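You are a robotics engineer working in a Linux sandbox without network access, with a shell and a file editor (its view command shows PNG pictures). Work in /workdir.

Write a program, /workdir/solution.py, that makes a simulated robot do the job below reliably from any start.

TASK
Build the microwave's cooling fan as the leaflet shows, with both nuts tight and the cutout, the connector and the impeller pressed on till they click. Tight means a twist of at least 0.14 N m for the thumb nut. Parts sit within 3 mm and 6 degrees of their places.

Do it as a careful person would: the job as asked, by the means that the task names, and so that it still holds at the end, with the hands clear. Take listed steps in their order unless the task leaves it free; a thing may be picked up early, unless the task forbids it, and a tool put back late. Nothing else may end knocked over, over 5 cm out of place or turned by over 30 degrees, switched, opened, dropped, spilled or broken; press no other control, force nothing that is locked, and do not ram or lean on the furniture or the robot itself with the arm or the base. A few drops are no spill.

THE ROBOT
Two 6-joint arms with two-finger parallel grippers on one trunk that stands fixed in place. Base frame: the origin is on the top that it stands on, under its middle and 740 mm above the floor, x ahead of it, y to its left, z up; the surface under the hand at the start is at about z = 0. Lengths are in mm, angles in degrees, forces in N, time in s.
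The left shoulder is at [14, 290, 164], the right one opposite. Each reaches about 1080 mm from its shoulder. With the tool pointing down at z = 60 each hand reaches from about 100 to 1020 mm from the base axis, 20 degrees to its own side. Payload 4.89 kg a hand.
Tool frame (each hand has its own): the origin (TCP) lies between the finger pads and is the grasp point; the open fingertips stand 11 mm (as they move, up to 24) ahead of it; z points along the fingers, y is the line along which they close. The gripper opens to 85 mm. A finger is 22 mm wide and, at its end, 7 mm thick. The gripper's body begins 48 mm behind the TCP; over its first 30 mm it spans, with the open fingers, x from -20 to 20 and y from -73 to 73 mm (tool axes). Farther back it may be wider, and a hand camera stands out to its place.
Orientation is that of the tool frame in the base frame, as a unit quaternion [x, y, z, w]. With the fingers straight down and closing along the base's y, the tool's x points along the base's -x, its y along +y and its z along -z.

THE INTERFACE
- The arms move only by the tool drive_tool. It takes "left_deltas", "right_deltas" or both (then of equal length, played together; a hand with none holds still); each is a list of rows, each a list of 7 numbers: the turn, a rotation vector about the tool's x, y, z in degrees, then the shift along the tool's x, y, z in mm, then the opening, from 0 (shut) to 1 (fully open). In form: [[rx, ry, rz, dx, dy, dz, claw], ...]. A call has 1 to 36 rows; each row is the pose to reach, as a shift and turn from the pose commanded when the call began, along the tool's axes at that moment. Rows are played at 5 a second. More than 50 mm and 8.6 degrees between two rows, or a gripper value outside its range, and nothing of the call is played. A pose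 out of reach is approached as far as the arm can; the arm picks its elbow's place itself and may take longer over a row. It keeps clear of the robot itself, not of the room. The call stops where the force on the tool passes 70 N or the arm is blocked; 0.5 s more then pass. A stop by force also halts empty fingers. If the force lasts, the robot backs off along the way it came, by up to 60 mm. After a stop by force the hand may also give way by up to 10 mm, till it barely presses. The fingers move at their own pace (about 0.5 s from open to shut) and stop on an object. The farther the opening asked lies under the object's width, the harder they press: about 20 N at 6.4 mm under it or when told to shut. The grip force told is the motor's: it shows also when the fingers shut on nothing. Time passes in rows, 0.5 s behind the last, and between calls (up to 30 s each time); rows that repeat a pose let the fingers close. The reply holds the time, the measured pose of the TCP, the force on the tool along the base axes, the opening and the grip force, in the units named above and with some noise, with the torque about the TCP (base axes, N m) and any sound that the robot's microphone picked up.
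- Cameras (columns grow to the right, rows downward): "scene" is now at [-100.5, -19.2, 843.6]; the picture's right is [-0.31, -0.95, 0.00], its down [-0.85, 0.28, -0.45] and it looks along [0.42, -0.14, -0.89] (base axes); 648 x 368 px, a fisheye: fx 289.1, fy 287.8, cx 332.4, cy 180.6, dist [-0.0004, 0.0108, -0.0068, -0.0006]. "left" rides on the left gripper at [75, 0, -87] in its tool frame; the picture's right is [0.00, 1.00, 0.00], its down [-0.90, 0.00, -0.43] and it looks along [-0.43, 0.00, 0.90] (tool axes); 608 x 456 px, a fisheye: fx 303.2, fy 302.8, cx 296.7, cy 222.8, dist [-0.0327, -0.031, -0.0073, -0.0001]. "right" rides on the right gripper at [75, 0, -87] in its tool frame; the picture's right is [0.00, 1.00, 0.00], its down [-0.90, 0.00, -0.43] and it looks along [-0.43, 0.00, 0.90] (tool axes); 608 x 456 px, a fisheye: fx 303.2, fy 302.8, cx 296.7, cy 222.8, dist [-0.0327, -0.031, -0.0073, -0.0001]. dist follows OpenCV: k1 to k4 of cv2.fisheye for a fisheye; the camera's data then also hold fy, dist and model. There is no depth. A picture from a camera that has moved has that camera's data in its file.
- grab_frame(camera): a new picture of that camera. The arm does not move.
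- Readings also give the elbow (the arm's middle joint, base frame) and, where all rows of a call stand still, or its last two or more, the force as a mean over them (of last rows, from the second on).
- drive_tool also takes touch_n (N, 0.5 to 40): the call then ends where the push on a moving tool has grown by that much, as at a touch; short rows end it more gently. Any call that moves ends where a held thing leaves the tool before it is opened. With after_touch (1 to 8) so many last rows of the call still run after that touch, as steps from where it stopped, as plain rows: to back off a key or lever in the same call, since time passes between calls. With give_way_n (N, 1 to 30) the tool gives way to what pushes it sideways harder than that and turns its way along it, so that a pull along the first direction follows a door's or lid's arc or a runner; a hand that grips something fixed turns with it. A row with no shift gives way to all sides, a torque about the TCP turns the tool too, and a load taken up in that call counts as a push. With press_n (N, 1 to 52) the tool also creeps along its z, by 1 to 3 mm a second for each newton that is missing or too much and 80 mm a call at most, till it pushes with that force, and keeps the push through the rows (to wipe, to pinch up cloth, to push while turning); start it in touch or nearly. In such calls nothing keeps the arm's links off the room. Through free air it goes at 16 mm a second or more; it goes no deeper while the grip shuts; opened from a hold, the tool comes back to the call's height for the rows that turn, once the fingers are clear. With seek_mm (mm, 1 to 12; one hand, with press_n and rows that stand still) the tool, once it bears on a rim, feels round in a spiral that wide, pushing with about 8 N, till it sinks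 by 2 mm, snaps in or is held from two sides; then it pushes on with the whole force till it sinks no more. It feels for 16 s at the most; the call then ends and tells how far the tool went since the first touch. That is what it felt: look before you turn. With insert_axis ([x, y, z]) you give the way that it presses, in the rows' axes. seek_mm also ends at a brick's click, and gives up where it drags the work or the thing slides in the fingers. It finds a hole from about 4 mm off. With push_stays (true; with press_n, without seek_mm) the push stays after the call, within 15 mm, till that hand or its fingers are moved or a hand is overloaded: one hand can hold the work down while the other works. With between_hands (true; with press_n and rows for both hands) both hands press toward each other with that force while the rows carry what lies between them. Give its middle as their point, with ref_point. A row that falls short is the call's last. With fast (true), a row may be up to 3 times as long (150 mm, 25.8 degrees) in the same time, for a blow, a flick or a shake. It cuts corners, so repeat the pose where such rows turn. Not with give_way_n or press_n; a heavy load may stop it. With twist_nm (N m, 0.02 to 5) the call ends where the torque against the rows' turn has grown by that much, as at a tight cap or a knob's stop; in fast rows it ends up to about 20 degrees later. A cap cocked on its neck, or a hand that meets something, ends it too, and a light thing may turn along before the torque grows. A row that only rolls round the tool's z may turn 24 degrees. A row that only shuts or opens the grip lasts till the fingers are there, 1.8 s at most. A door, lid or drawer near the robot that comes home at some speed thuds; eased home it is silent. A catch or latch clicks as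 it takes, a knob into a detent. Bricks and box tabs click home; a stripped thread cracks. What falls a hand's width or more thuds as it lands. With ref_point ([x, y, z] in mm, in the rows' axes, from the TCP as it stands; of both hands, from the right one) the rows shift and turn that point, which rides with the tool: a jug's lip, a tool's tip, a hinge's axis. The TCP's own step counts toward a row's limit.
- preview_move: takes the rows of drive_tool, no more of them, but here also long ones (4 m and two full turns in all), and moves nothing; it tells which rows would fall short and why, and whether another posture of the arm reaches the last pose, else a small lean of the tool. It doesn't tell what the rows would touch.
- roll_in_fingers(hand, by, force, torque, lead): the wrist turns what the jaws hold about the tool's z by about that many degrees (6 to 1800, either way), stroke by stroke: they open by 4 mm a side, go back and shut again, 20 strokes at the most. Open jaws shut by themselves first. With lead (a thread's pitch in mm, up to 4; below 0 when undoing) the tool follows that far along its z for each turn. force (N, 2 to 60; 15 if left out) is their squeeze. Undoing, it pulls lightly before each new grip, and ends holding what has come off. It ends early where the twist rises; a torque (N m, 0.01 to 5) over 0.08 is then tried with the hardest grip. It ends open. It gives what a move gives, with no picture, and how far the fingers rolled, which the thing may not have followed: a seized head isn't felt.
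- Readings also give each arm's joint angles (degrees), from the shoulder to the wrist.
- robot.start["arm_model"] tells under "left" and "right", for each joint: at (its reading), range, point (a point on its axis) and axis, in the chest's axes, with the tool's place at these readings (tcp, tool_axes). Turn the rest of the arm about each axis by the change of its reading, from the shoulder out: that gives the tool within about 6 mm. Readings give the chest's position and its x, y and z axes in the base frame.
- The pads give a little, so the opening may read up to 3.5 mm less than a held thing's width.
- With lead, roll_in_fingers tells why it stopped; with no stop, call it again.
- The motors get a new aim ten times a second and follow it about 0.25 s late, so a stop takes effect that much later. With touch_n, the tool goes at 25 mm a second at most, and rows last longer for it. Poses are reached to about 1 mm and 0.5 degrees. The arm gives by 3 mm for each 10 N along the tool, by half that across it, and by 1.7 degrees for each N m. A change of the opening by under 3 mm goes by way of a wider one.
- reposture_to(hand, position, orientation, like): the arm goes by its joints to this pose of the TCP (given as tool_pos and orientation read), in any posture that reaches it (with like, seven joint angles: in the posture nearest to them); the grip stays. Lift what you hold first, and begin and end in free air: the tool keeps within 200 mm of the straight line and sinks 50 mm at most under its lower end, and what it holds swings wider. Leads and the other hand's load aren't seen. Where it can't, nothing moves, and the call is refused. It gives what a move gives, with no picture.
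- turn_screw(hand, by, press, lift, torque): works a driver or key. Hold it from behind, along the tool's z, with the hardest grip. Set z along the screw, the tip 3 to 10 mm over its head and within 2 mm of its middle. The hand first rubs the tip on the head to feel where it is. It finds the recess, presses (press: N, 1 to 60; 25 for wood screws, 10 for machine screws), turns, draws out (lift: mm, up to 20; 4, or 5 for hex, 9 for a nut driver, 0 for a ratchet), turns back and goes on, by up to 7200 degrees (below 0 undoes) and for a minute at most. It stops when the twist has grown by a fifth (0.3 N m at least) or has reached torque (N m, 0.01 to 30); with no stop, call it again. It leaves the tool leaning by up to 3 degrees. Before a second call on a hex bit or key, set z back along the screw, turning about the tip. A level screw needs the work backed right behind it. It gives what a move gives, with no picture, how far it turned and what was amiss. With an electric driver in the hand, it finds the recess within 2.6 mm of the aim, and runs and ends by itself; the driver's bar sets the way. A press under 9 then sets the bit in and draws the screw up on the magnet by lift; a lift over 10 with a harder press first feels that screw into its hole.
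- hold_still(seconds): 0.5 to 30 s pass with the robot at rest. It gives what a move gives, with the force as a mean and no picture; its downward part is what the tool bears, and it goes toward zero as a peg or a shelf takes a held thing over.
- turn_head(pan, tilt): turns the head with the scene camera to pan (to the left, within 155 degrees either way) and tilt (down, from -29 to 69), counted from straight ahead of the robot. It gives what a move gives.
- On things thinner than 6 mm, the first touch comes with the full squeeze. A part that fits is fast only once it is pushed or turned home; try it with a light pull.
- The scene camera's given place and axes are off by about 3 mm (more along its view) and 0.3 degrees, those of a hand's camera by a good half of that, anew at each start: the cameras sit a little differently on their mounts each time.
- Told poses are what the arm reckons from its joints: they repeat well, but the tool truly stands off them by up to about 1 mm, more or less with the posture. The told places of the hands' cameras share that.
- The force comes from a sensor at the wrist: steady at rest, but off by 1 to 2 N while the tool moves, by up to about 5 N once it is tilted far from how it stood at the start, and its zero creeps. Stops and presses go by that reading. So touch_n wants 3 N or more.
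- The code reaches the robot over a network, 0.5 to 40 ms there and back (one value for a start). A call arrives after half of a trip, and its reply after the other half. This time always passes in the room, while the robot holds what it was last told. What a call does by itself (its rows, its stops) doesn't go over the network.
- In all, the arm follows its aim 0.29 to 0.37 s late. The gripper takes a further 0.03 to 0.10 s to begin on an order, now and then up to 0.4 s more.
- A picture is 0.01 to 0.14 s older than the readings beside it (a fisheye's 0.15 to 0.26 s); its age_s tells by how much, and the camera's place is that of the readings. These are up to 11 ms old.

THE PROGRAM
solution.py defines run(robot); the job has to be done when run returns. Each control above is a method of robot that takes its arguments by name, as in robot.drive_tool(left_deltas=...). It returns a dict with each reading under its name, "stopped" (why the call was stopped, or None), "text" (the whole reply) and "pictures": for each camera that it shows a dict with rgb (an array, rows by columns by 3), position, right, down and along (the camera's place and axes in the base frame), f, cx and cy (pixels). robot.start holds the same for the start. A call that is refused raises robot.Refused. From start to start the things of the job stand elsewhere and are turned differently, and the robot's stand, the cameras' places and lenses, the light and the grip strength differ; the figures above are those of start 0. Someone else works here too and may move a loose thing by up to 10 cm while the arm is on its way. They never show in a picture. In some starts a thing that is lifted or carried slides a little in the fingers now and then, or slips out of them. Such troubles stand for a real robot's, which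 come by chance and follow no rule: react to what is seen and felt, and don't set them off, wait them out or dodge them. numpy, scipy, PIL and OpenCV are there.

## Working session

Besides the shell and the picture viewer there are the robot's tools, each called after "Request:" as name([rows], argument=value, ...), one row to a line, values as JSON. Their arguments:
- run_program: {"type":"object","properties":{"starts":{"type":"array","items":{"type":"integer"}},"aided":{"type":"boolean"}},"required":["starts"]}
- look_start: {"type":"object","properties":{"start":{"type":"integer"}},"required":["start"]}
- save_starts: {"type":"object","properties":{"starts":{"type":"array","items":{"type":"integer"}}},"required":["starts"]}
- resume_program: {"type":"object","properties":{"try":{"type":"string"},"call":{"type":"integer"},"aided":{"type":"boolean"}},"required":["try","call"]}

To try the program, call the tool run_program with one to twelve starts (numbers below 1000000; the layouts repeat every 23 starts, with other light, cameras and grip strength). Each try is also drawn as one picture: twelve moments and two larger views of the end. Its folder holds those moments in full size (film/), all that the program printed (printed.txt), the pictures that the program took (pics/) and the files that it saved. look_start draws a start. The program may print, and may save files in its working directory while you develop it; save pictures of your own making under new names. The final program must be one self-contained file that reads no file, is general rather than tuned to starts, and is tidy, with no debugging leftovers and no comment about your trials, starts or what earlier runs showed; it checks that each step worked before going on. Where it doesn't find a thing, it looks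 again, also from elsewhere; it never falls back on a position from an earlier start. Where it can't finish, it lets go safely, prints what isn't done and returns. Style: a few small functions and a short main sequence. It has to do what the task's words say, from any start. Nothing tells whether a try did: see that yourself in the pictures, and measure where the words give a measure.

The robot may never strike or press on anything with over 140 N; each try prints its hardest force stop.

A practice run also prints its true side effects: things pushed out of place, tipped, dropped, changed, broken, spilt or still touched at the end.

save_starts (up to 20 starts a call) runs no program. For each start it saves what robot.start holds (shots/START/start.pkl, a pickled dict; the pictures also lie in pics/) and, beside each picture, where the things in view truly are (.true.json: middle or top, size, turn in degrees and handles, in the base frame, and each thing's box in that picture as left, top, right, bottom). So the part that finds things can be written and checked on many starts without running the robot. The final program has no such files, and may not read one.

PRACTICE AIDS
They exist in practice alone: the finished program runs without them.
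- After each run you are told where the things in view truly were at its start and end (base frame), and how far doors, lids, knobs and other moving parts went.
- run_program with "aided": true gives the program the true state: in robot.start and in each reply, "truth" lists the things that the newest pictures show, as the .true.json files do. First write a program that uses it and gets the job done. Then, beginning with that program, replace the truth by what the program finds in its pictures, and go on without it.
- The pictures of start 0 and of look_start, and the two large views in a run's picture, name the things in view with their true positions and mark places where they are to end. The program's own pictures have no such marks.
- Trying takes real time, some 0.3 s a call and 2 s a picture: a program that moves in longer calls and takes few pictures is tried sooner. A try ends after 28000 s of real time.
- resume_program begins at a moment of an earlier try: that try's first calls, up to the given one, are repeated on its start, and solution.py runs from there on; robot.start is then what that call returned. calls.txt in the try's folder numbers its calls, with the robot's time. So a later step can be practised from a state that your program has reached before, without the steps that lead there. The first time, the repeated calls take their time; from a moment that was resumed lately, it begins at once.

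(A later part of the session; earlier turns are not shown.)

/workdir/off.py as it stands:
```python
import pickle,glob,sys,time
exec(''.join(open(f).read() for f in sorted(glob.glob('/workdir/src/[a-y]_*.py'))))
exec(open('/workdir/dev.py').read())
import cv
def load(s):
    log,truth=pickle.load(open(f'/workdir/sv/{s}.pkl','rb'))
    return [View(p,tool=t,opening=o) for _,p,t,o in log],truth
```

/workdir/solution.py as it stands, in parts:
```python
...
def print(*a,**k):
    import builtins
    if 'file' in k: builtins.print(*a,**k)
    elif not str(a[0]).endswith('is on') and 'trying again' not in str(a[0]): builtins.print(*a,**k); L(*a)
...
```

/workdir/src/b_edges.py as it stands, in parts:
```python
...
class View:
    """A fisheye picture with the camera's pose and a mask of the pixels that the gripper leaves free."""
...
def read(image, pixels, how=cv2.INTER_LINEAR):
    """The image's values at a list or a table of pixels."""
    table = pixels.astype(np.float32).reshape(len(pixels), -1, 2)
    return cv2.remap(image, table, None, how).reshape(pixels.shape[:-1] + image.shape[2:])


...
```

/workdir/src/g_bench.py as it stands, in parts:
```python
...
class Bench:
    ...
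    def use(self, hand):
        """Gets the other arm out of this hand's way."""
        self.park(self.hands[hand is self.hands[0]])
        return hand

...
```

Request:
run_program(starts=[0,1,2,3,4,5,6,7,8,9,10,11], aided=true)

```text
start 0: the program ran to its end; ended at 583 s after 357 calls; force stops 0; side effects: none; picture: runs/023_start0/film.png
truly, at the start (base frame, mm): stator middle [335.0, 60.0, 26.0], turned -101.0 degrees; rotor middle [374.0, 297.0, 38.0], turned 46.0 degrees; bearing bridge middle [135.0, -17.0, 4.0], turned 115.0 degrees; bronze bush middle [250.0, 320.0, 6.0], turned -70.0 degrees; bearing bridge middle [170.0, 198.0, 4.0], turned 7.0 degrees; bronze bush middle [188.0, 252.0, 6.0], turned -122.0 degrees; nylon spacer middle [423.0, -122.0, 6.0], turned 108.0 degrees; nylon spacer middle [454.0, -164.0, 6.0], turned -110.0 degrees; nylon spacer middle [287.0, 343.0, 6.0], turned 120.0 degrees; nylon spacer middle [401.0, -3.0, 6.0], turned 42.0 degrees; fan shroud middle [281.0, -512.0, 52.0], turned 162.0 degrees; thumb nut middle [193.0, -261.0, 8.0], turned 102.0 degrees; thumb nut middle [303.0, -208.0, 8.0], turned -16.0 degrees; thermal cutout middle [408.0, -317.0, 9.0], turned -118.0 degrees; motor connector middle [408.0, -42.0, 9.0], turned -140.0 degrees; impeller middle [301.0, -343.0, 30.0], turned -107.0 degrees
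truly, at the end (base frame, mm): stator middle [335.0, 60.0, 26.0], turned -101.0 degrees; rotor middle [374.0, 297.0, 38.0], turned 46.0 degrees; bearing bridge middle [295.0, -70.0, 24.0], turned -89.0 degrees; bearing bridge middle [170.0, 198.0, 4.0], turned 7.0 degrees; bronze bush middle [295.0, -70.0, 29.0], turned -47.0 degrees; nylon spacer middle [295.0, -40.0, 34.0], turned -157.0 degrees; nylon spacer middle [295.0, -100.0, 34.0], turned -24.0 degrees; nylon spacer middle [460.0, 20.0, 6.0], turned 36.0 degrees; fan shroud middle [281.0, -512.0, 52.0], turned 162.0 degrees; thumb nut middle [303.0, -208.0, 8.0], turned -16.0 degrees; thermal cutout middle [408.0, -317.0, 9.0], turned -118.0 degrees; motor connector middle [448.0, -222.0, 13.0], turned -111.0 degrees; impeller middle [301.0, -343.0, 30.0], turned -107.0 degrees
Stopped: no stator could be taken. Not done: the stator, the rotor, the upper left spacer, the upper right spacer, the upper bridge, the upper bush, the left thumb nut, the right thumb nut, the connector, the cutout, the impeller, the shroud.

start 1: the program did not end by itself; ended at 99 s after 58 calls; force stops 0; side effects: none; picture: runs/023_start1/film.png
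truly, at the start (base frame, mm): stator middle [186.0, 142.0, 17.0], turned 83.0 degrees; rotor middle [152.0, 27.0, 38.0], turned -127.0 degrees; bearing bridge middle [235.0, 229.0, 4.0], turned 178.0 degrees; bronze bush middle [409.0, -21.0, 6.0], turned -177.0 degrees; bearing bridge middle [119.0, 298.0, 4.0], turned 23.0 degrees; bronze bush middle [209.0, 288.0, 6.0], turned 43.0 degrees; nylon spacer middle [260.0, 319.0, 6.0], turned -24.0 degrees; nylon spacer middle [391.0, 315.0, 6.0], turned -77.0 degrees; nylon spacer middle [471.0, 174.0, 6.0], turned -50.0 degrees; nylon spacer middle [154.0, -214.0, 6.0], turned -89.0 degrees; fan shroud middle [254.0, -596.0, 52.0], turned 173.0 degrees; thumb nut middle [156.0, -262.0, 8.0], turned 12.0 degrees; thumb nut middle [441.0, -84.0, 8.0], turned -36.0 degrees; thermal cutout middle [271.0, -284.0, 9.0], turned 46.0 degrees; motor connector middle [329.0, -354.0, 9.0], turned 144.0 degrees; impeller middle [227.0, -438.0, 30.0], turned -82.0 degrees
truly, at the end (base frame, mm): stator middle [186.0, 142.0, 17.0], turned 83.0 degrees; rotor middle [152.0, 27.0, 38.0], turned -127.0 degrees; bearing bridge middle [235.0, 229.0, 4.0], turned 178.0 degrees; bronze bush middle [409.0, -21.0, 6.0], turned -177.0 degrees; bearing bridge middle [119.0, 298.0, 4.0], turned 23.0 degrees; bronze bush middle [209.0, 288.0, 6.0], turned 43.0 degrees; nylon spacer middle [260.0, 319.0, 6.0], turned -24.0 degrees; nylon spacer middle [391.0, 315.0, 6.0], turned -77.0 degrees; nylon spacer middle [471.0, 174.0, 6.0], turned -50.0 degrees; nylon spacer middle [154.0, -214.0, 6.0], turned -89.0 degrees; fan shroud middle [254.0, -596.0, 52.0], turned 173.0 degrees; thumb nut middle [156.0, -262.0, 8.0], turned 12.0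 degrees; thumb nut middle [441.0, -84.0, 8.0], turned -36.0 degrees; thermal cutout middle [271.0, -284.0, 9.0], turned 46.0 degrees; motor connector middle [329.0, -354.0, 9.0], turned 144.0 degrees; impeller middle [227.0, -438.0, 30.0], turned -82.0 degrees

start 2: the simulator could not run this start; take another

start 3: the program ran to its end; ended at 743 s after 351 calls; force stops 0; side effects: none; picture: runs/023_start3/film.png
truly, at the start (base frame, mm): stator middle [306.0, 209.0, 19.0], turned 137.0 degrees; rotor middle [419.0, 119.0, 48.0], turned 169.0 degrees; bearing bridge middle [113.0, 284.0, 4.0], turned 85.0 degrees; bearing bridge middle [182.0, 244.0, 4.0], turned 127.0 degrees; bronze bush middle [534.0, 268.0, 6.0], turned -70.0 degrees; nylon spacer middle [146.0, 5.0, 6.0], turned -89.0 degrees; nylon spacer middle [406.0, -20.0, 6.0], turned 9.0 degrees; nylon spacer middle [207.0, 63.0, 6.0], turned -19.0 degrees; nylon spacer middle [406.0, 237.0, 6.0], turned -143.0 degrees; fan shroud middle [190.0, -587.0, 52.0], turned 83.0 degrees; thumb nut middle [273.0, -269.0, 8.0], turned 63.0 degrees; thermal cutout middle [139.0, -302.0, 9.0], turned -1.0 degrees; motor connector middle [415.0, -162.0, 9.0], turned -102.0 degrees; impeller middle [441.0, -449.0, 20.0], turned 10.0 degrees; motor rest middle [392.0, 102.0, 13.0], turned -88.0 degrees; leaflet middle [609.0, -116.0, 133.0], turned -90.0 degrees
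truly, at the end (base frame, mm): stator middle [306.0, 209.0, 19.0], turned 137.0 degrees; rotor middle [419.0, 119.0, 48.0], turned 169.0 degrees; bearing bridge middle [113.0, 284.0, 4.0], turned 85.0 degrees; bronze bush middle [77.0, 47.0, 6.0], turned -138.0 degrees; bearing bridge middle [295.0, -120.0, 24.0], turned 89.0 degrees; nylon spacer middle [146.0, 5.0, 6.0], turned -89.0 degrees; nylon spacer middle [406.0, -20.0, 6.0], turned 9.0 degrees; nylon spacer middle [207.0, 63.0, 6.0], turned -19.0 degrees; fan shroud middle [190.0, -587.0, 52.0], turned 83.0 degrees; thumb nut middle [77.0, -312.0, 8.0], turned 37.0 degrees; thumb nut middle [273.0, -269.0, 8.0], turned 63.0 degrees; thermal cutout middle [139.0, -302.0, 9.0], turned -1.0 degrees; motor connector middle [415.0, -162.0, 9.0], turned -102.0 degrees; impeller middle [441.0, -449.0, 20.0], turned 10.0 degrees
Stopped: a bronze bush is not where it was. Not done: the lower bush, the lower left spacer, the lower right spacer, the stator, the rotor, the upper left spacer, the upper right spacer, the upper bridge, the upper bush, the left thumb nut, the right thumb nut, the connector, the cutout, the impeller, the shroud.

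start 4: the program ran to its end; ended at 920 s after 574 calls; force stops 2, the hardest at 70 N; side effects: none; picture: runs/023_start4/film.png
truly, at the start (base frame, mm): stator middle [269.0, 111.0, 17.0], turned -20.0 degrees; rotor middle [172.0, 172.0, 38.0], turned -67.0 degrees; bearing bridge middle [271.0, 182.0, 4.0], turned 9.0 degrees; bearing bridge middle [165.0, 351.0, 4.0], turned -177.0 degrees; nylon spacer middle [175.0, -23.0, 6.0], turned 133.0 degrees; nylon spacer middle [334.0, 252.0, 6.0], turned -171.0 degrees; fan shroud middle [445.0, -591.0, 52.0], turned 147.0 degrees; thumb nut middle [59.0, -171.0, 8.0], turned -122.0 degrees; thumb nut middle [197.0, -286.0, 8.0], turned 148.0 degrees; thermal cutout middle [243.0, -254.0, 9.0], turned 30.0 degrees; motor connector middle [373.0, -323.0, 9.0], turned 45.0 degrees; impeller middle [409.0, -72.0, 21.0], turned 133.0 degrees; leaflet middle [635.0, -228.0, 133.0], turned -96.0 degrees; motor rest middle [388.0, 115.0, 13.0], turned -90.0 degrees; motor lead middle [393.0, -255.0, 5.0]
truly, at the end (base frame, mm): stator middle [269.0, 111.0, 17.0], turned -20.0 degrees; rotor middle [172.0, 172.0, 38.0], turned -67.0 degrees; bearing bridge middle [295.0, -120.0, 24.0], turned 90.0 degrees; bronze bush middle [294.0, -119.0, 29.0], turned 29.0 degrees; nylon spacer middle [109.0, -72.0, 6.0], turned 83.0 degrees; nylon spacer middle [175.0, -23.0, 6.0], turned 133.0 degrees; fan shroud middle [445.0, -591.0, 52.0], turned 147.0 degrees; thumb nut middle [59.0, -171.0, 8.0], turned -122.0 degrees; thumb nut middle [197.0, -286.0, 8.0], turned 148.0 degrees; motor connector middle [373.0, -323.0, 9.0], turned 45.0 degrees; impeller middle [409.0, -72.0, 21.0], turned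 133.0 degrees
Stopped: a nylon spacer is not where it was. Not done: the lower left spacer, the lower right spacer, the stator, the rotor, the upper left spacer, the upper right spacer, the upper bridge, the upper bush, the left thumb nut, the right thumb nut, the connector, the cutout, the impeller, the shroud.

start 5: the program ran to its end; ended at 1372 s after 2432 calls; force stops 0; side effects: none; picture: runs/023_start5/film.png
truly, at the start (base frame, mm): stator middle [177.0, -76.0, 24.0], turned 151.0 degrees; rotor middle [246.0, 313.0, 38.0], turned 144.0 degrees; bearing bridge middle [256.0, 63.0, 4.0], turned -138.0 degrees; bronze bush middle [465.0, 238.0, 6.0], turned -155.0 degrees; bronze bush middle [187.0, 38.0, 6.0], turned 176.0 degrees; nylon spacer middle [146.0, 221.0, 6.0], turned -20.0 degrees; nylon spacer middle [225.0, 207.0, 6.0], turned 20.0 degrees; nylon spacer middle [84.0, -76.0, 6.0], turned 38.0 degrees; nylon spacer middle [118.0, 163.0, 6.0], turned 132.0 degrees; fan shroud middle [416.0, -567.0, 52.0], turned 94.0 degrees; thumb nut middle [100.0, -190.0, 8.0], turned -59.0 degrees; thumb nut middle [267.0, -408.0, 8.0], turned 167.0 degrees; thermal cutout middle [130.0, -313.0, 9.0], turned 159.0 degrees; motor connector middle [373.0, -323.0, 9.0], turned 56.0 degrees; impeller middle [423.0, -398.0, 20.0], turned 145.0 degrees; leaflet middle [630.0, -121.0, 133.0], turned -85.0 degrees
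truly, at the end (base frame, mm): stator middle [313.0, -120.0, 50.0], turned -90.0 degrees; rotor middle [295.0, -121.0, 60.0], turned -126.0 degrees; bronze bush middle [421.0, 300.0, 6.0], turned -163.0 degrees; bearing bridge middle [68.0, 316.0, 4.0], turned -115.0 degrees; fan shroud middle [416.0, -567.0, 52.0], turned 94.0 degrees; thumb nut middle [267.0, -408.0, 8.0], turned 167.0 degrees; motor connector middle [373.0, -323.0, 9.0], turned 56.0 degrees; impeller middle [423.0, -398.0, 20.0], turned 145.0 degrees
Stopped: no bearing bridge could be taken. Not done: the upper bridge, the upper bush, the left thumb nut, the right thumb nut, the connector, the cutout, the impeller, the shroud.

start 6: the simulator could not run this start; take another

start 7: the program ran to its end; ended at 1184 s after 667 calls; force stops 0; side effects: none; picture: runs/023_start7/film.png
truly, at the start (base frame, mm): stator middle [233.0, 398.0, 17.0], turned 115.0 degrees; rotor middle [404.0, 293.0, 38.0], turned -73.0 degrees; bearing bridge middle [225.0, 103.0, 4.0], turned 58.0 degrees; bronze bush middle [180.0, 292.0, 6.0], turned -73.0 degrees; bearing bridge middle [239.0, 223.0, 4.0], turned 95.0 degrees; bronze bush middle [170.0, 29.0, 6.0], turned -133.0 degrees; nylon spacer middle [144.0, -54.0, 6.0], turned -138.0 degrees; nylon spacer middle [182.0, 431.0, 6.0], turned 15.0 degrees; nylon spacer middle [287.0, 242.0, 6.0], turned -118.0 degrees; nylon spacer middle [565.0, 140.0, 6.0], turned -13.0 degrees; fan shroud middle [309.0, -559.0, 52.0], turned 83.0 degrees; thumb nut middle [263.0, -278.0, 8.0], turned 13.0 degrees; thumb nut middle [133.0, -159.0, 8.0], turned 161.0 degrees; thermal cutout middle [340.0, -253.0, 9.0], turned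 -108.0 degrees; motor connector middle [221.0, -204.0, 9.0], turned -44.0 degrees; impeller middle [449.0, -405.0, 20.0], turned 102.0 degrees
truly, at the end (base frame, mm): stator middle [312.0, -70.0, 50.0], turned -90.0 degrees; rotor middle [295.0, -70.0, 60.0], turned -123.0 degrees; bronze bush middle [295.0, -70.0, 77.0], turned -119.0 degrees; bearing bridge middle [295.0, -70.0, 72.0], turned -90.0 degrees; fan shroud middle [298.0, -65.0, 72.0], turned 150.0 degrees; thumb nut middle [295.0, -40.0, 83.0], turned 177.0 degrees; impeller middle [295.0, -69.0, 106.0], turned 72.0 degrees

start 8: the program ran to its end; ended at 1067 s after 1991 calls; force stops 0; side effects: fan rotor on the floor; picture: runs/023_start8/film.png
truly, at the start (base frame, mm): stator middle [169.0, 151.0, 17.0], turned -4.0 degrees; rotor middle [333.0, 260.0, 48.0], turned -120.0 degrees; bearing bridge middle [166.0, 64.0, 4.0], turned -2.0 degrees; bronze bush middle [266.0, 368.0, 6.0], turned 21.0 degrees; bearing bridge middle [104.0, 198.0, 4.0], turned 103.0 degrees; bronze bush middle [161.0, 19.0, 6.0], turned 117.0 degrees; nylon spacer middle [177.0, -59.0, 6.0], turned -142.0 degrees; nylon spacer middle [244.0, 213.0, 6.0], turned -12.0 degrees; nylon spacer middle [274.0, 199.0, 6.0], turned 174.0 degrees; nylon spacer middle [504.0, 80.0, 6.0], turned 156.0 degrees; fan shroud middle [230.0, -515.0, 52.0], turned 43.0 degrees; thermal cutout middle [410.0, -405.0, 9.0], turned -27.0 degrees; motor connector middle [351.0, -248.0, 9.0], turned -131.0 degrees; impeller middle [421.0, -26.0, 20.0], turned 95.0 degrees; leaflet middle [640.0, -51.0, 133.0], turned -89.0 degrees; motor lead middle [409.0, -221.0, 5.0]
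truly, at the end (base frame, mm): stator middle [313.0, -71.0, 50.0], turned -90.0 degrees; bronze bush middle [359.0, 360.0, 6.0], turned 33.0 degrees; bearing bridge middle [459.0, 360.0, 4.0], turned -180.0 degrees; nylon spacer middle [260.0, 141.0, 6.0], turned 12.0 degrees; nylon spacer middle [504.0, 80.0, 6.0], turned 156.0 degrees; fan shroud middle [230.0, -515.0, 52.0], turned 43.0 degrees; thermal cutout middle [410.0, -405.0, 9.0], turned -27.0 degrees; motor connector middle [351.0, -248.0, 9.0], turned -131.0 degrees; impeller middle [421.0, -26.0, 20.0], turned 95.0 degrees
Stopped: no rotor could be taken. Not done: the rotor, the upper left spacer, the upper right spacer, the upper bridge, the upper bush, the left thumb nut, the right thumb nut, the connector, the cutout, the impeller, the shroud.

start 9: the program ran to its end; ended at 1084 s after 633 calls; force stops 2, the hardest at 79 N; side effects: none; picture: runs/023_start9/film.png
truly, at the start (base frame, mm): stator middle [130.0, 195.0, 17.0], turned 173.0 degrees; rotor middle [235.0, 114.0, 38.0], turned 124.0 degrees; bearing bridge middle [195.0, -234.0, 4.0], turned -5.0 degrees; bronze bush middle [418.0, -124.0, 6.0], turned -7.0 degrees; bearing bridge middle [161.0, -26.0, 4.0], turned -32.0 degrees; bronze bush middle [329.0, 339.0, 6.0], turned -68.0 degrees; nylon spacer middle [359.0, 273.0, 6.0], turned 46.0 degrees; nylon spacer middle [384.0, -8.0, 6.0], turned 63.0 degrees; fan shroud middle [302.0, -550.0, 52.0], turned -46.0 degrees; motor connector middle [411.0, -301.0, 9.0], turned -42.0 degrees; impeller middle [241.0, -310.0, 20.0], turned 96.0 degrees; leaflet middle [573.0, -234.0, 133.0], turned -89.0 degrees; motor lead middle [433.0, -227.0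, 5.0]; motor rest middle [388.0, 115.0, 13.0], turned -90.0 degrees
truly, at the end (base frame, mm): stator middle [312.0, -121.0, 50.0], turned -90.0 degrees; rotor middle [295.0, -120.0, 60.0], turned -146.0 degrees; bearing bridge middle [296.0, -121.0, 70.0], turned 134.0 degrees; bronze bush middle [295.0, -120.0, 75.0], turned -69.0 degrees; nylon spacer middle [295.0, -150.0, 62.0], turned -158.0 degrees; nylon spacer middle [295.0, -91.0, 62.0], turned 101.0 degrees; fan shroud middle [288.0, -120.0, 72.0], turned -90.0 degrees; thumb nut middle [295.0, -150.0, 83.0], turned 128.0 degrees; thumb nut middle [295.0, -90.0, 83.0], turned 105.0 degrees; thermal cutout middle [336.0, -109.0, 73.0], turned 90.0 degrees; motor connector middle [336.0, -132.0, 73.0], turned -90.0 degrees; impeller middle [296.0, -118.0, 106.0], turned 72.0 degrees

start 10: the program did not end by itself; ended at 102 s after 58 calls; force stops 0; side effects: none; picture: runs/023_start10/film.png
truly, at the start (base frame, mm): stator middle [347.0, 118.0, 28.0], turned 136.0 degrees; rotor middle [233.0, 354.0, 15.0], turned 58.0 degrees; bearing bridge middle [146.0, 15.0, 4.0], turned -69.0 degrees; bronze bush middle [244.0, 100.0, 6.0], turned -71.0 degrees; bearing bridge middle [476.0, 81.0, 4.0], turned -169.0 degrees; bronze bush middle [212.0, 147.0, 6.0], turned 137.0 degrees; nylon spacer middle [402.0, 13.0, 6.0], turned -61.0 degrees; nylon spacer middle [148.0, 87.0, 6.0], turned 130.0 degrees; nylon spacer middle [499.0, 169.0, 6.0], turned 148.0 degrees; nylon spacer middle [440.0, 379.0, 6.0], turned 79.0 degrees; fan shroud middle [280.0, -482.0, 52.0], turned 54.0 degrees; thumb nut middle [155.0, -225.0, 8.0], turned -114.0 degrees; thumb nut middle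 [250.0, -186.0, 8.0], turned 72.0 degrees; thermal cutout middle [437.0, -63.0, 9.0], turned -18.0 degrees; motor connector middle [446.0, -11.0, 9.0], turned -78.0 degrees; impeller middle [441.0, -260.0, 20.0], turned -110.0 degrees
truly, at the end (base frame, mm): stator middle [347.0, 118.0, 28.0], turned 136.0 degrees; rotor middle [233.0, 354.0, 15.0], turned 58.0 degrees; bearing bridge middle [146.0, 15.0, 4.0], turned -69.0 degrees; bronze bush middle [244.0, 100.0, 6.0], turned -71.0 degrees; bearing bridge middle [476.0, 81.0, 4.0], turned -169.0 degrees; bronze bush middle [212.0, 147.0, 6.0], turned 137.0 degrees; nylon spacer middle [402.0, 13.0, 6.0], turned -61.0 degrees; nylon spacer middle [148.0, 87.0, 6.0], turned 130.0 degrees; nylon spacer middle [499.0, 169.0, 6.0], turned 148.0 degrees; nylon spacer middle [440.0, 379.0, 6.0], turned 79.0 degrees; fan shroud middle [280.0, -482.0, 52.0], turned 54.0 degrees; thumb nut middle [155.0, -225.0, 8.0], turned -114.0 degrees; thumb nut middle [250.0, -186.0, 8.0], turned 72.0 degrees; thermal cutout middle [437.0, -63.0, 9.0], turned -18.0 degrees; motor connector middle [446.0, -11.0, 9.0], turned -78.0 degrees; impeller middle [441.0, -260.0, 20.0], turned -110.0 degrees

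start 11: the simulator could not run this start; take another
```

```bash
cd /workdir; free -m; for s in 1 10 2 6 11; do echo "--- $s"; ls runs/023_start$s | tr '\n' ' '; tail -n 4 runs/023_start$s/log.txt | cut -c1-200; tail -n 5 runs/023_start$s/printed.txt | cut -c1-200; done; grep -h stock runs/023_start*/log.txt | cut -c1-22 | head -20
```

```text
               total        used        free      shared  buff/cache   available
Mem:            3984         308        3744          13         110        3675
Swap:              0           0           0
--- 1
calls.txt film film.png kept log.txt pics printed.txt solution.py   45    73 cal right True 0.84 [ 294.5 -118.9   -0. ] y-0 t0.0 [ 1.6  1.3 -0.8] [-0.03 -0.    0.  ]
  58    99 cal left True 0.84 [ 295.3 -119.2   -0. ] y0 t0.0 [0.6 1.7 0.5] [-0.09  0.02  0.02]
--- 10
calls.txt film film.png kept log.txt pics printed.txt solution.py   45    76 cal right True 0.82 [295.2 -19.8   0. ] y-0 t0.0 [ 0.2 -0.7  0.5] [0.06 0.11 0.07]
  58   102 cal left True 0.85 [294.8 -20.1   0. ] y-0 t0.0 [ 1.3 -0.1 -0. ] [-0.01  0.08  0.07]
--- 2
kept log.txt pics printed.txt solution.py   45    76 cal right True 0.77 [295.3  79.4   0. ] y-0 t0.0 [-1.4 -0.6  1.6] [0.02 0.01 0.02]
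  58   102 cal left True 0.74 [295.7  80.1   0. ] y-0 t0.0 [ 0.1 -1.   3.7] [0.05 0.12 0.05]
--- 6
kept log.txt pics printed.txt solution.py   45    78 cal right True 0.80 [295.9  79.5  -0. ] y-0 t0.0 [ 0.6 -0.5 -1. ] [0.02 0.02 0.01]
  58   104 cal left True 0.84 [295.5  80.   -0. ] y0 t0.0 [-0.6 -0.4 -2.8] [-0.05  0.04  0.02]
--- 11
kept log.txt pics printed.txt solution.py   45    75 cal right True 0.75 [ 294.8 -120.8    0. ] y-0 t0.0 [0.6 2.1 2.9] [-0.01 -0.02 -0.01]
  58   100 cal left True 0.68 [ 295.1 -120.7   -0. ] y-0 t0.0 [ 0.8  0.8 -3. ] [-0.07  0.03 -0.01]
  58   101 stock 87s i
  58   103 stock 85s i
 102   178 stock 77s i
  58   103 stock 93s i
  58   103 stock 87s i
  58   103 stock 89s i
  58   102 stock 87s i
```

```bash
cd /workdir && ls -l --time-style=full-iso runs/023_start*/log.txt runs/023_start0/solution.py | awk '{print $7,$9}' | cut -c1-8,19- | tr '\n' ' '
cat > sm.py <<'E'
import sys,re,glob
# compact log: anomalies only
for d in sys.argv[1:]:
    print('#####',d); step=''; prev=[]
    for l in open(f'runs/{d}/log.txt'):
        l=re.sub(r' +',' ',l.rstrip()).replace('[ ','[').replace('np.float32','').replace('true-est','te').replace('bearing ','').replace('nylon ','').replace('bronze ','').replace('thumb ','').replace('motor ','').replace('thermal ','').replace('fan ','')
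        if '=====' in l: step=l; prev=[]; continue
        bad=any(k in l for k in ('TROUBLE','Stopped','Traceback','Error',' near ','setdown','none','force on','blocked','leant','out of reach','left the','thud','crack','slid','cal right F','cal left F'))
        if 'stock' in l and "MISSING []" not in l: print(l[:20],l[l.index('MISSING'):])
        if bad:
            if step: print(step); step=''
            for p in prev[-2:] if 'TROUBLE' in l else []: print('  ',p[:170])
            print(l[:200]); prev=[]
        elif 'PV' not in l: prev.append(l)
E
python3 sm.py 023_start0 023_start7 023_start9 | head -100
```

```text
22:47:20 runs/023_start0/log.txt 22:22:04 runs/023_start0/solution.py 22:23:35 runs/023_start1/log.txt 22:24:02 runs/023_start10/log.txt 22:24:08 runs/023_start11/log.txt 22:24:05 runs/023_start2/log.txt 22:48:39 runs/023_start3/log.txt 22:58:08 runs/023_start4/log.txt 00:17:51 runs/023_start5/log.txt 22:24:07 runs/023_start6/log.txt 23:12:05 runs/023_start7/log.txt 23:28:41 runs/023_start8/log.txt 23:06:57 runs/023_start9/log.txt ##### 023_start0
 82 160 ===== the lower bush
 118 188 > right hand out of reach, approached as far as the arm can: row 15 (row 15: the arm would meet the robot's body; short by 12.0 mm and 0.0 degrees)
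 118 188 TROUBLE the right arm did not get through
 126 200 setdown bush [220. 80. 0.] y-105 t0.0
 193 327 ===== the stator
 193 327 plan 0s none
 193 327 plan 0s none
 210 360 setdown spacer [460. 20. 0.] y-0 t0.0
 210 360 plan 0s none
 210 360 plan 0s none
 227 391 setdown connector [437. -240. 0.] y-0 t0.0
 227 391 plan 0s none
 227 391 plan 0s none
 244 421 setdown spacer [460. 20. 0.] y-0 t0.0
 244 421 plan 0s none
 244 421 plan 0s none
 260 443 setdown spacer [460. 20. 0.] y-0 t0.0
 260 443 plan 0s none
 260 443 plan 0s none
 276 465 setdown spacer [460. 20. 0.] y-0 t0.0
 276 465 plan 0s none
 276 465 plan 0s none
 292 487 setdown spacer [460. 20. 0.] y-0 t0.0
 292 487 plan 0s none
 292 487 plan 0s none
 308 510 setdown spacer [460. 20. 0.] y-0 t0.0
 308 510 plan 0s none
 308 510 plan 0s none
 324 532 setdown spacer [460. 20. 0.] y-0 t0.0
 324 532 plan 0s none
 324 532 plan 0s none
 340 555 setdown spacer [460. 20. 0.] y-0 t0.0
 340 555 plan 0s none
 340 555 plan 0s none
 356 578 setdown spacer [460. 20. 0.] y-0 t0.0
 356 578 Stopped: no stator could be taken. Not done: the stator, the rotor, the upper left spacer, the upper right spacer, the upper bridge, the upper bush, the left nut, the right nut, the connector
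##### 023_start7
 80 154 ===== the lower bush
    115 226 > the right went: [-2.3, -3.8, 0.2]
    115 226 press 7 [-2.4 -3.7 0.2] [-3.2, 10.2, 5.9] None
 116 228 TROUBLE the lower bush does not go on
 121 238 setdown bush [440. -80. 0.] y-60 t0.0
 186 352 ===== the stator
    225 444 > the left went: [2.0, -0.5, -0.7]
    225 444 press 7 [2.1 -0.1 -2.6] [-7.7, -2.5, 0.5] None
 226 446 TROUBLE the stator does not go on
 232 460 setdown stator [460. 29.9 -1.3] y-90 t10.0
 460 871 ===== the right nut
 509 879 plan 1s none
 531 916 setdown nut [420. -280. 0.] y-0 t0.0
##### 023_start9
 169 325 ===== the rotor
 171 328 > stops so far: 1, the hardest at 70 N / stopped in row 2 (right hand): the force on the tool passed its limit at 70 N (the readings are from after the stop)
    171 328 seen [233.8 113.6 0. ] y-0 t0.0 d [0. 0. 0.] sh 0.66 0.79 te [1.2 0.4 -0. ] tilt 0
 171 328 TROUBLE the right arm did not get through
 173 330 > stops so far: 2, the hardest at 79 N / stopped in row 3 (right hand): the force on the tool passed its limit at 79 N (the readings are from after the stop)
    173 330 seen [233.8 113.6 0. ] y-0 t0.0 d [0. 0. 0.] sh 0.66 0.79 te [1.2 0.4 -0. ] tilt 0
 173 330 TROUBLE the right arm did not get through
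 221 409 ===== the upper right spacer
    274 437 > stops so far: 2, the hardest at 79 N
    275 437 seen [147.4 329.4 -0. ] y-0 t0.0 d [0. 0. 0.] sh 0.93 0.01 te [-40.4 -34.4 0. ] tilt 0
 275 437 TROUBLE a spacer is not where it was
 284 454 near [147. 329. 6.] [('spacer', '[105.8 293.8 -0. ] y0 t0.0', (1.65), 'te [1.2 1.2 0. ] tilt 0')] TRUTH [('spacer', [107.0, 295.0, 6.0], 0)]
 350 505 ===== the upper bridge
 370 553 > the right went: [0.6, -0.7, -7.9] / stops so far: 2, the hardest at 79 N / stopped in row 3 (right hand): the held thing left the tool
 460 786 ===== the right nut
 485 793 plan 1s none
 501 830 setdown nut [360. -360. 0.] y-105 t0.0
```

```bash
cd /workdir && cat > lg.sh <<'E'
#!/bin/bash
# lg.sh run from to
awk -v a=$2 -v b=$3 '$1>=a && $1<=b' runs/$1/log.txt | sed -E 's/ +/ /g; s/\[ /[/g; s/true-est/te/; s/bearing |nylon |bronze |thumb |motor |thermal |fan //g; s/np.float32//g; s/stops so far[^/]*\/ //; s/\(the readings.*//' | grep -v "> stops so far" | cut -c1-${4:-170}
E
chmod +x lg.sh; echo 9; ./lg.sh 023_start9 160 180; ./lg.sh 023_start9 350 378; echo 7; ./lg.sh 023_start7 80 121;  ./lg.sh 023_start7 186 232
```

```text
9
 162 315 sight d [0.1 -0.2 -0.1] [-0.1 -0.2 -0.5] sh 0.68 base [0.1 -0.2] te [0.9 -0.7 0.5] tilt 1 dyaw -0
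 165 321 lower [-0.4 0.1 -0.1]
 169 325 confirm True 0.67 [-0.2 -0.1] te [0.5 -0.5 0.2] tilt 0 dyaw 0
 169 325 ===== the rotor
 170 325 plan 1s rotor 6.8 right w 14.6 27.6 [233.8 113.6 59.8] y90 t0.0 | [293.5 -120. 81.8] y90 t0.0
 171 328 > stopped in row 2 (right hand): the force on the tool passed its limit at 70 N 
 171 328 seen [233.8 113.6 0. ] y-0 t0.0 d [0. 0. 0.] sh 0.66 0.79 te [1.2 0.4 -0. ] tilt 0
 171 328 TROUBLE the right arm did not get through
 172 328 plan 1s rotor 6.8 right w 14.6 27.6 [233.8 113.6 59.8] y90 t0.0 | [293.5 -120. 81.8] y90 t0.0
 173 330 > stopped in row 3 (right hand): the force on the tool passed its limit at 79 N 
 173 330 seen [233.8 113.6 0. ] y-0 t0.0 d [0. 0. 0.] sh 0.66 0.79 te [1.2 0.4 -0. ] tilt 0
 173 330 TROUBLE the right arm did not get through
 174 330 plan 1s rotor 6.8 right w 14.6 27.6 [233.8 113.6 59.8] y90 t0.0 | [293.5 -120. 81.8] y90 t0.0
 180 342 seen [234.8 115. -0. ] y-0 t0.0 d [1. 1.4 -0. ] sh 0.56 0.72 te [0.2 -1. 0. ] tilt 0
 350 505 confirm True 0.83 [-0.2 -0.1] te [1.5 -0. 0. ] tilt 0
 350 505 ===== the upper bridge
 352 513 plan 0s bridge 11.7 right w 76 85 [193.8 -233.6 18. ] y84 t15.0 | [293.7 -120. 86. ] y-0 t15.0
 358 525 seen [194.5 -233.7 0. ] y-96 t0.0 d [0.8 0.1 -0. ] sh 0.72 0.60 te [0.5 -0.3 -0. ] tilt 0 dyaw 1
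 361 530 shut 76.0 [193.9 -233.4 18. ] y85 t15.2
 365 537 sight d [0.3 -0.2 0. ] [0.1 0.2 -2. ] sh 0.38 base [0.1 0.1] te [0.3 -0.4 -1.4] tilt 1 dyaw 4
 368 542 > stopped in row 7 (right hand): touch
 368 542 lower [0.1 0.3 14.8]
 369 544 press 7 [0.3 0.1 -1. ] [-1.6, -1.3, 8.5] None
 370 553 > the right went: [0.6, -0.7, -7.9] / stopped in row 3 (right hand): the held thing left the tool
 370 553 press 7 [0.5 -0.8 -8. ] [0.1, 4.7, 0.5] None
 373 556 sight d [0.2 -0.3 0. ] [0. 0.1 0.3] sh 0.26 base [0.5 0.3] te [-0.2 -1.7 -8.4] tilt 0 dyaw 40
 376 560 > stopped in row 2 (right hand): touch
 376 560 lower [-0.7 0.2 7. ]
 377 562 press 7 [0. -0.1 -0.3] [-8.5, 3.5, 8.9] None
 378 573 > the right went: [-1.1, 0.9, -3.7] / stopped in row 3 (right hand): sank
 378 573 press 7 [-0.9 0.9 -3.9] [3.3, -1.4, -3.3] None
7
 80 154 confirm True 0.62 [0.4 -0.1] te [-0.1 0.1 0. ] tilt 0 dyaw -0
 80 154 ===== the lower bush
 81 154 plan 1s bush 10.8 right w 14 27 [169.5 28.6 30.8] y90 t0.0 | [295.2 -70. 53.8] y90 t0.0
 87 166 seen [169.9 28.6 0. ] y-0 t0.0 d [0.3 0. 0. ] sh 0.91 0.90 te [0.1 0.4 -0. ] tilt 0
 90 172 shut 13.5 [169.9 28.2 30.5] y90 t0.1
 94 178 sight d [0. 0. 0.] [0. 0. -0.] sh 0.59 base [0. -0.] te [0. 0.3 -0.2] tilt 1
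 97 182 lower [0.4 -0.4 10.9]
 98 184 press 7 [0.1 0. 0. ] [-1.1, -1.0, 7.8] None
 99 188 > the right went: [0.4, -1.7, 0.3] / stopped in row 3 (right hand): sank
 99 188 press 7 [0.6 -1.7 0.5] [-0.2, 0.2, 0.7] None
 102 191 sight d [-0.3 0.1 -0. ] [0. -0. -0.] sh 0.68 base [0.1 0. ] te [0.3 -0.2 0.1] tilt 0
 105 194 lower [0.4 -0.4 11.2]
 106 196 press 7 [0.1 0.1 -0.3] [1.6, -1.7, 5.4] None
 107 200 > the right went: [0.1, -1.4, 0.3] / stopped in row 3 (right hand): sank
 107 200 press 7 [-0.2 -1.6 0.4] [-0.2, -0.5, 0.0] None
 110 204 sight d [-0. 0.2 0. ] [0. -0.2 -0. ] sh 0.69 base [0.2 0.1] te [0.5 0.4 0.4] tilt 0
 113 207 lower [0.1 0.2 11.1]
 114 208 press 7 [0.1 0. 0.1] [-2.0, -3.7, 8.5] None
 115 226 > the right went: [-2.3, -3.8, 0.2]
 115 226 press 7 [-2.4 -3.7 0.2] [-3.2, 10.2, 5.9] None
 116 228 TROUBLE the lower bush does not go on
 119 235 lower [0.6 -0.3 -0.3]
 121 238 setdown bush [440. -80. 0.] y-60 t0.0
 186 352 confirm True 0.59 [0.1 -0. ] te [-0.2 0. 0. ] tilt 0
 186 352 ===== the stator
 188 360 PV {"l:robot's body": 1}
 191 360 PV {'r:he other arm': 2}
 191 360 plan 0s stator 28.4 left w 76 85 [235.4 399. 27. ] y25 t40.2 | [312.4 -70. 60.4] y180 t30.0
 197 371 seen [248.1 405.1 3.5] y-155 t10.6 d [0.7 0.6 -0.4] sh 0.77 0.72 te [-1.5 -0.7 0.7] tilt 10 dyaw -0
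 200 378 shut 75.9 [236.4 399.4 26.3] y25 t40.8
 204 387 sight d [0.1 0.7 0.4] [-0.2 1. -0.6] sh 0.43 base [-0.3 0.1] te [-0.1 0.1 -5.5] tilt 4 dyaw -0
 207 391 lower [0.7 -0.2 34. ]
 208 394 press 7 [0. 0.1 0. ] [3.8, -1.1, 3.7] None
 209 397 > the left went: [0.0, 0.0, 0.0] / stopped in row 3 (left hand): sank
 209 397 press 7 [0. -0.1 0. ] [0.7, 0.2, -3.1] None
 212 400 sight d [-0.3 0.3 0.1] [-0. 0.3 -0.6] sh 0.41 base [-0.7 0. ] te [0.2 1. -4.6] tilt 7 dyaw -1
 215 404 lower [0.9 -0.5 36.8]
 216 405 press 7 [-0.2 -0.2 -2.6] [7.3, 0.3, 0.5] None
 217 418 > the left went: [0.5, -1.2, -27.6] / stopped in row 3 (left hand): sank
 217 418 press 7 [0.6 -1.1 -27.6] [1.9, -0.8, -1.7] None
 220 421 sight d [-0.3 0.1 -0. ] [-0.2 -0.1 0.2] sh 0.41 base [-0.2 0.1] te [1. 1.4 -4.9] tilt 3 dyaw -0
 223 424 lower [-0.1 -0.4 11.7]
 224 426 press 7 [0. -0.2 -4.8] [-1.3, -2.4, -2.2] None
 225 444 > the left went: [2.0, -0.5, -0.7]
 225 444 press 7 [2.1 -0.1 -2.6] [-7.7, -2.5, 0.5] None
 226 446 TROUBLE the stator does not go on
 230 457 lower [2. -0.1 10.1]
 232 460 setdown stator [460. 29.9 -1.3] y-90 t10.0
```

```bash
cd /workdir && for s in 3 4 5 8; do python3 sm.py 023_start$s | head -22 | cut -c1-190; done
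```

```text
##### 023_start3
 58 103 ===== the lower bridge
 77 139 > stopped in row 11 (left hand): the held thing left the tool
 77 139 TROUBLE a bridge has slipped from the fingers
 86 156 near [169. 171. 53.] [('bridge', '[172.8 198.9 -0. ] y-132 t0.0', (1.47), 'te [0.2 0.1 0. ] tilt 0 dyaw -0')] TRUTH [('bridge', [113.0, 284.0, 4.0], 0), ('bridge', [173.0, 199.0, 4.0
    103 182 seen [172.4 198.3 -0. ] y-132 t0.0 d [-0.4 -0.5 -0. ] sh 0.59 0.66 te [0.6 0.7 0. ] tilt 0 dyaw -0
    106 189 shut 0.0 [167.9 192.6 24.6] y-132 t45.2
 108 193 TROUBLE the fingers did not get hold of a bridge
    120 201 plan 0s bridge 34.2 left w 25 38 [174.5 196.5 27.7] y-42 t15.0 | [294.8 -117.7 47.7] y90 t15.0
    126 217 seen [172.4 198.3 -0. ] y-132 t0.0 d [0. 0. 0.] sh 0.04 0.03 te [9.6 34.7 0. ] tilt 0 dyaw -23
 126 217 TROUBLE a bridge is not where it was
 135 234 near [172. 198. 4.] [('bridge', '[182.1 232.8 -0. ] y-155 t0.0', (1.48), 'te [-0.1 0.2 0. ] tilt 0 dyaw 0')] TRUTH [('bridge', [113.0, 284.0, 4.0], 0), ('bridge', [182.0, 233.0, 4.0
 170 283 ===== the lower bush
    173 290 plan 1s bush 18.7 right w 14 27 [76.9 46.5 30.8] y60 t0.0 | [294.8 -120.5 53.8] y75 t0.0
    179 304 seen [76.9 46.5 -0. ] y0 t0.0 d [0. 0. 0.] sh 0.28 0.01 te [0.1 0.5 0. ] tilt 0
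 179 304 TROUBLE a bush is not where it was
 189 332 near [77. 47. 6.] [('bush', '[77.2 46.6 -0. ] y-0 t0.0', (1.57), 'te [-0.2 0.4 0. ] tilt 0')] TRUTH [('bush', [77.0, 47.0, 6.0], 0)]
    192 340 plan 1s bush 18.7 right w 14 27 [77.2 46.6 30.8] y60 t0.0 | [294.8 -120.5 53.8] y75 t0.0
    198 355 seen [77.2 46.6 -0. ] y-0 t0.0 d [0. 0. 0.] sh 0.28 0.01 te [-0.2 0.4 0. ] tilt 0
 198 355 TROUBLE a bush is not where it was
 208 380 near [77. 47. 6.] [('bush', '[77.1 46.5 -0. ] y-0 t0.0', (1.59), 'te [-0.1 0.5 0. ] tilt 0')] TRUTH [('bush', [77.0, 47.0, 6.0], 0)]
    211 389 plan 1s bush 18.7 right w 14 27 [77.1 46.5 30.8] y60 t0.0 | [294.8 -120.5 53.8] y75 t0.0
##### 023_start4
 45 75 cal right False 0.45 [299. -125.1 0. ] y-0 t0.0 [1.3 -2.6 0.2] [-0.18 -0.04 -0.03]
 102 178 ===== the lower bridge
 183 185 plan 2s none
 199 232 setdown bridge [420. 320. 0.] y180 t0.0
 220 265 ===== the lower bush
    222 272 plan 1s bush 11.0 right w 14 27 [158.7 -119.2 30.8] y90 t0.0 | [295.3 -120. 53.8] y90 t0.0
    228 285 seen [158.7 -119.2 0. ] y-0 t0.0 d [0. 0. 0.] sh 0.18 0.10 te [-20.7 95.2 -0. ] tilt 0
 228 285 TROUBLE a bush is not where it was
 237 300 near [159. -119. 6.] [('bush', '[135. -20. -0.] y-0 t0.0', (1.15), 'te [3. -4. 0.] tilt 0')] TRUTH [('bush', [138.0, -24.0, 6.0], 0)]
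 260 339 > stops so far: 1, the hardest at 70 N / stopped in row 1 (right hand): the force on the tool passed its limit at 70 N (the readings are from after the stop)
 268 355 > stops so far: 2, the hardest at 70 N / stopped in row 1 (right hand): the force on the tool passed its limit at 70 N (the readings are from after the stop)
    272 369 press 7 [3.5 -1.6 -5.8] [0.4, 0.7, 0.4] None
    273 372 > stops so far: 2, the hardest at 70 N
 273 372 TROUBLE the lower bush does not go on
 278 382 setdown bush [440. -200. 0.] y-75 t0.0
    284 391 > stops so far: 2, the hardest at 70 N
    285 391 seen [440. -200. 0.] y-75 t0.0 d [0. 0. 0.] sh 0.27 0.21 te [7. 0. 0.] tilt 0
 285 391 TROUBLE a bush is not where it was
 294 404 near [440. -200. 6.] [('bush', '[443. -197.9 0. ] y0 t0.0', (1.08), 'te [4. -2.1 -0. ] tilt 0')] TRUTH [('bush', [447.0, -200.0, 6.0], 0)]
    300 415 > stops so far: 2, the hardest at 70 N
    301 415 seen [443. -197.9 0. ] y0 t0.0 d [0. 0. 0.] sh 0.19 0.24 te [4. -2.1 -0. ] tilt 0
##### 023_start5
 80 151 ===== the lower bush
    115 232 > the right went: [-3.6, 2.1, 0.1] / stopped in row 3 (right hand): sank
    115 232 press 7 [-3.6 2. 0.1] [-1.3, -1.4, 2.5] None
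 116 235 TROUBLE the lower bush does not go on
 121 246 setdown bush [440. -120. 0.] y-75 t0.0
 305 532 ===== the upper bridge
    342 558 seen [79.5 287.6 -0. ] y137 t0.0 d [0.9 -0.6 -0. ] sh 0.62 0.66 te [-0.5 0.4 0. ] tilt 0 dyaw 0
    345 565 shut 0.0 [83.7 282. 24.7] y-43 t45.4
 347 569 TROUBLE the fingers did not get hold of a bridge
    400 576 plan 1s bridge 33.4 left w 25 38 [77.6 282. 27.9] y72 t30.0 | [292. -114.2 95.9] y-65 t30.0
    406 603 seen [79.5 287.6 -0. ] y137 t0.0 d [0. 0. 0.] sh 0.04 0.04 te [-11.5 28.4 0. ] tilt 0 dyaw 18
 406 603 TROUBLE a bridge is not where it was
 415 618 near [79. 288. 4.] [('bridge', '[66.6 316.9 -0. ] y-25 t0.0', (1.37), 'te [1.4 -0.9 0. ] tilt 0 dyaw -0')] TRUTH [('bridge', [68.0, 316.0, 4.0], 0)]
 544 625 plan 3s none
 672 625 plan 3s none
 688 718 setdown bush [420. 300. 0.] y-0 t0.0
 817 723 plan 3s none
 921 723 plan 2s none
 937 802 setdown bush [420. 300. 0.] y-0 t0.0
1066 807 plan 3s none
1170 807 plan 2s none
##### 023_start8
 82 162 ===== the lower bush
    117 250 > the right went: [-2.2, -0.6, 0.2] / stopped in row 3 (right hand): sank
    117 250 press 7 [-2.4 -0.6 0.6] [-1.0, -0.3, 1.0] None
 118 253 TROUBLE the lower bush does not go on
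 123 263 setdown bush [440. -160. 0.] y-75 t0.0
 209 424 ===== the rotor
    211 430 plan 0s rotor 28.1 left w 5 18 [-3.6 677.1 32.1] y92 t35.9 | [283.6 -67.5 93. ] y-15 t45.0
    217 443 seen [-1.4 609. 8.7] y92 t80.9 d [0. 0. 0.] sh 0.08 0.07 te [335.5 -386.5 33.2] tilt 0
 217 443 TROUBLE a rotor is not where it was
 226 458 near [-3. 646. 15.] [('rotor', '[-61.2 473.4 7. ] y180 t76.7', (0.95), 'te [431.2 -213.6 32.2] tilt 0')] TRUTH []
 316 458 plan 2s none
 406 458 plan 2s none
 420 528 > heard: thud, thud / stopped in row 6 (left hand): touch
 422 531 setdown bridge [460. 360. 0.] y-90 t0.0
 512 531 plan 3s none
 602 531 plan 2s none
 618 600 setdown bush [360. 360. 0.] y15 t0.0
 708 600 plan 3s none
 798 600 plan 3s none
 814 672 setdown spacer [260. 140. 0.] y-0 t0.0
 904 672 plan 3s none
```

```bash
cd /workdir
./lg.sh 023_start7 122 150 | grep -E "plan|lower|press"; for s in 0 4 5 8 9; do echo $s; grep -A12 "= the lower bush" runs/023_start$s/log.txt | grep -E "plan|lower \[" | head -3 | cut -c1-150; done; grep -h cal runs/023_start[345]/log.txt | cut -c1-130
cat > v1.py <<'E'
exec(open('/workdir/off.py').read())
def V(src): return View(*src)
def ld(run,pat): return [pickle.load(open(f,'rb')) for f in sorted(glob.glob(f'/workdir/runs/{run}/kept/{pat}'))]
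E
python3 - <<'E'
exec(open('/workdir/v1.py').read())
a=ld('023_start7','0102_held.pkl')[0]; b=ld('023_start4','0045_cal.pkl')[0]
im=np.hstack([a[0][0]['rgb'][::-1,::-1],b[0][0][0]['rgb'][::-1,::-1]])
cv2.imwrite('/tmp/a.png',im[:,:,::-1])
E
```

```text
 122 238 plan 1s bush 12.0 right w 14 27 [440. -80. 30.8] y60 t0.0 | [295.2 -70. 53.8] y90 t0.0
 138 265 lower [-0.1 0.4 3.4]
 139 268 press 7 [0.2 0.2 -3.6] [-2.0, -1.3, 5.5] None
 143 272 ===== the lower left spacer
 144 272 plan 1s spacer 4.5 right w 12 25 [143.7 -54. 27.3] y75 t0.0 | [295.3 -40. 55.3] y75 t0.0
0
 107   160 plan 1s bronze bush 38.2 right w 14 27 [184.2 239.5  31.5] y75 t45.0 | [282.8 -70.5  54.5] y0 t45.0
 124   196 lower [-0.9 -0.  -0.2]
 127   200 plan 1s bronze bush 19.7 right w 14 27 [220.   80.   30.8] y75 t0.0 | [295.  -70.4  53.8] y75 t0.0
4
 222   272 plan 1s bronze bush 11.0 right w 14 27 [ 158.7 -119.2   30.8] y90 t0.0 | [ 295.3 -120.    53.8] y90 t0.0
 238   300 plan 1s bronze bush 10.9 right w 14 27 [135.  -20.   30.8] y90 t0.0 | [ 295.3 -120.    53.8] y90 t0.0
 254   327 lower [ 0.8 -0.4 12.4]
5
  81   151 plan 1s bronze bush 11.0 right w 14 27 [186.8  37.9  30.8] y90 t0.0 | [ 294.5 -119.5   53.8] y90 t0.0
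  97   179 lower [ 0.3 -0.1 10.9]
 105   205 lower [ 0.1  0.2 10.6]
8
  83   162 plan 1s bronze bush 10.8 right w 14 27 [160.6  18.3  30.8] y90 t0.0 | [295.4 -70.8  53.8] y90 t0.0
  99   190 lower [-0.   0.2 11.1]
 107   215 lower [ 0.2  0.2 11.1]
9
  81   156 plan 1s bronze bush 11.3 right w 14 27 [ 416.9 -123.8   30.8] y60 t0.0 | [ 293.5 -120.    53.8] y90 t0.0
  97   187 lower [ 0.1  0.1 -0.6]
 102   191 plan 1s nylon spacer 5.9 right w 12 25 [382.7  -7.9  27.3] y75 t0.0 | [293.5 -90.   55.3] y75 t0.0
  45    76 cal right True 0.49 [ 299.1 -125.3   -0. ] y-0 t0.0 [-2.8 -0.6 -4.2] [-0.19  0.13  0.08]
  58   103 cal left True 0.77 [ 294.8 -120.5   -0. ] y-0 t0.0 [ 0.5 -0.5 -0.5] [-0.1   0.2   0.08]
  45    75 cal right False 0.45 [ 299.  -125.1    0. ] y-0 t0.0 [ 1.3 -2.6  0.2] [-0.18 -0.04 -0.03]
  89   152 cal right True 0.45 [ 299.2 -116.7    0. ] y0 t0.0 [ 1.  -3.1  0.4] [-0.2  -0.01 -0.  ]
 102   178 cal left True 0.77 [ 295.3 -120.     0. ] y0 t0.0 [0.3 3.  3. ] [ 0.   -0.02  0.01]
  45    77 cal right True 0.83 [ 295.2 -119.7   -0. ] y0 t0.0 [-0.9  0.8  0.7] [-0.04  0.12  0.06]
  58   103 cal left True 0.77 [ 294.5 -119.5   -0. ] y-0 t0.0 [ 0.9  3.1 -0.3] [-0.13 -0.09 -0.04]
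```

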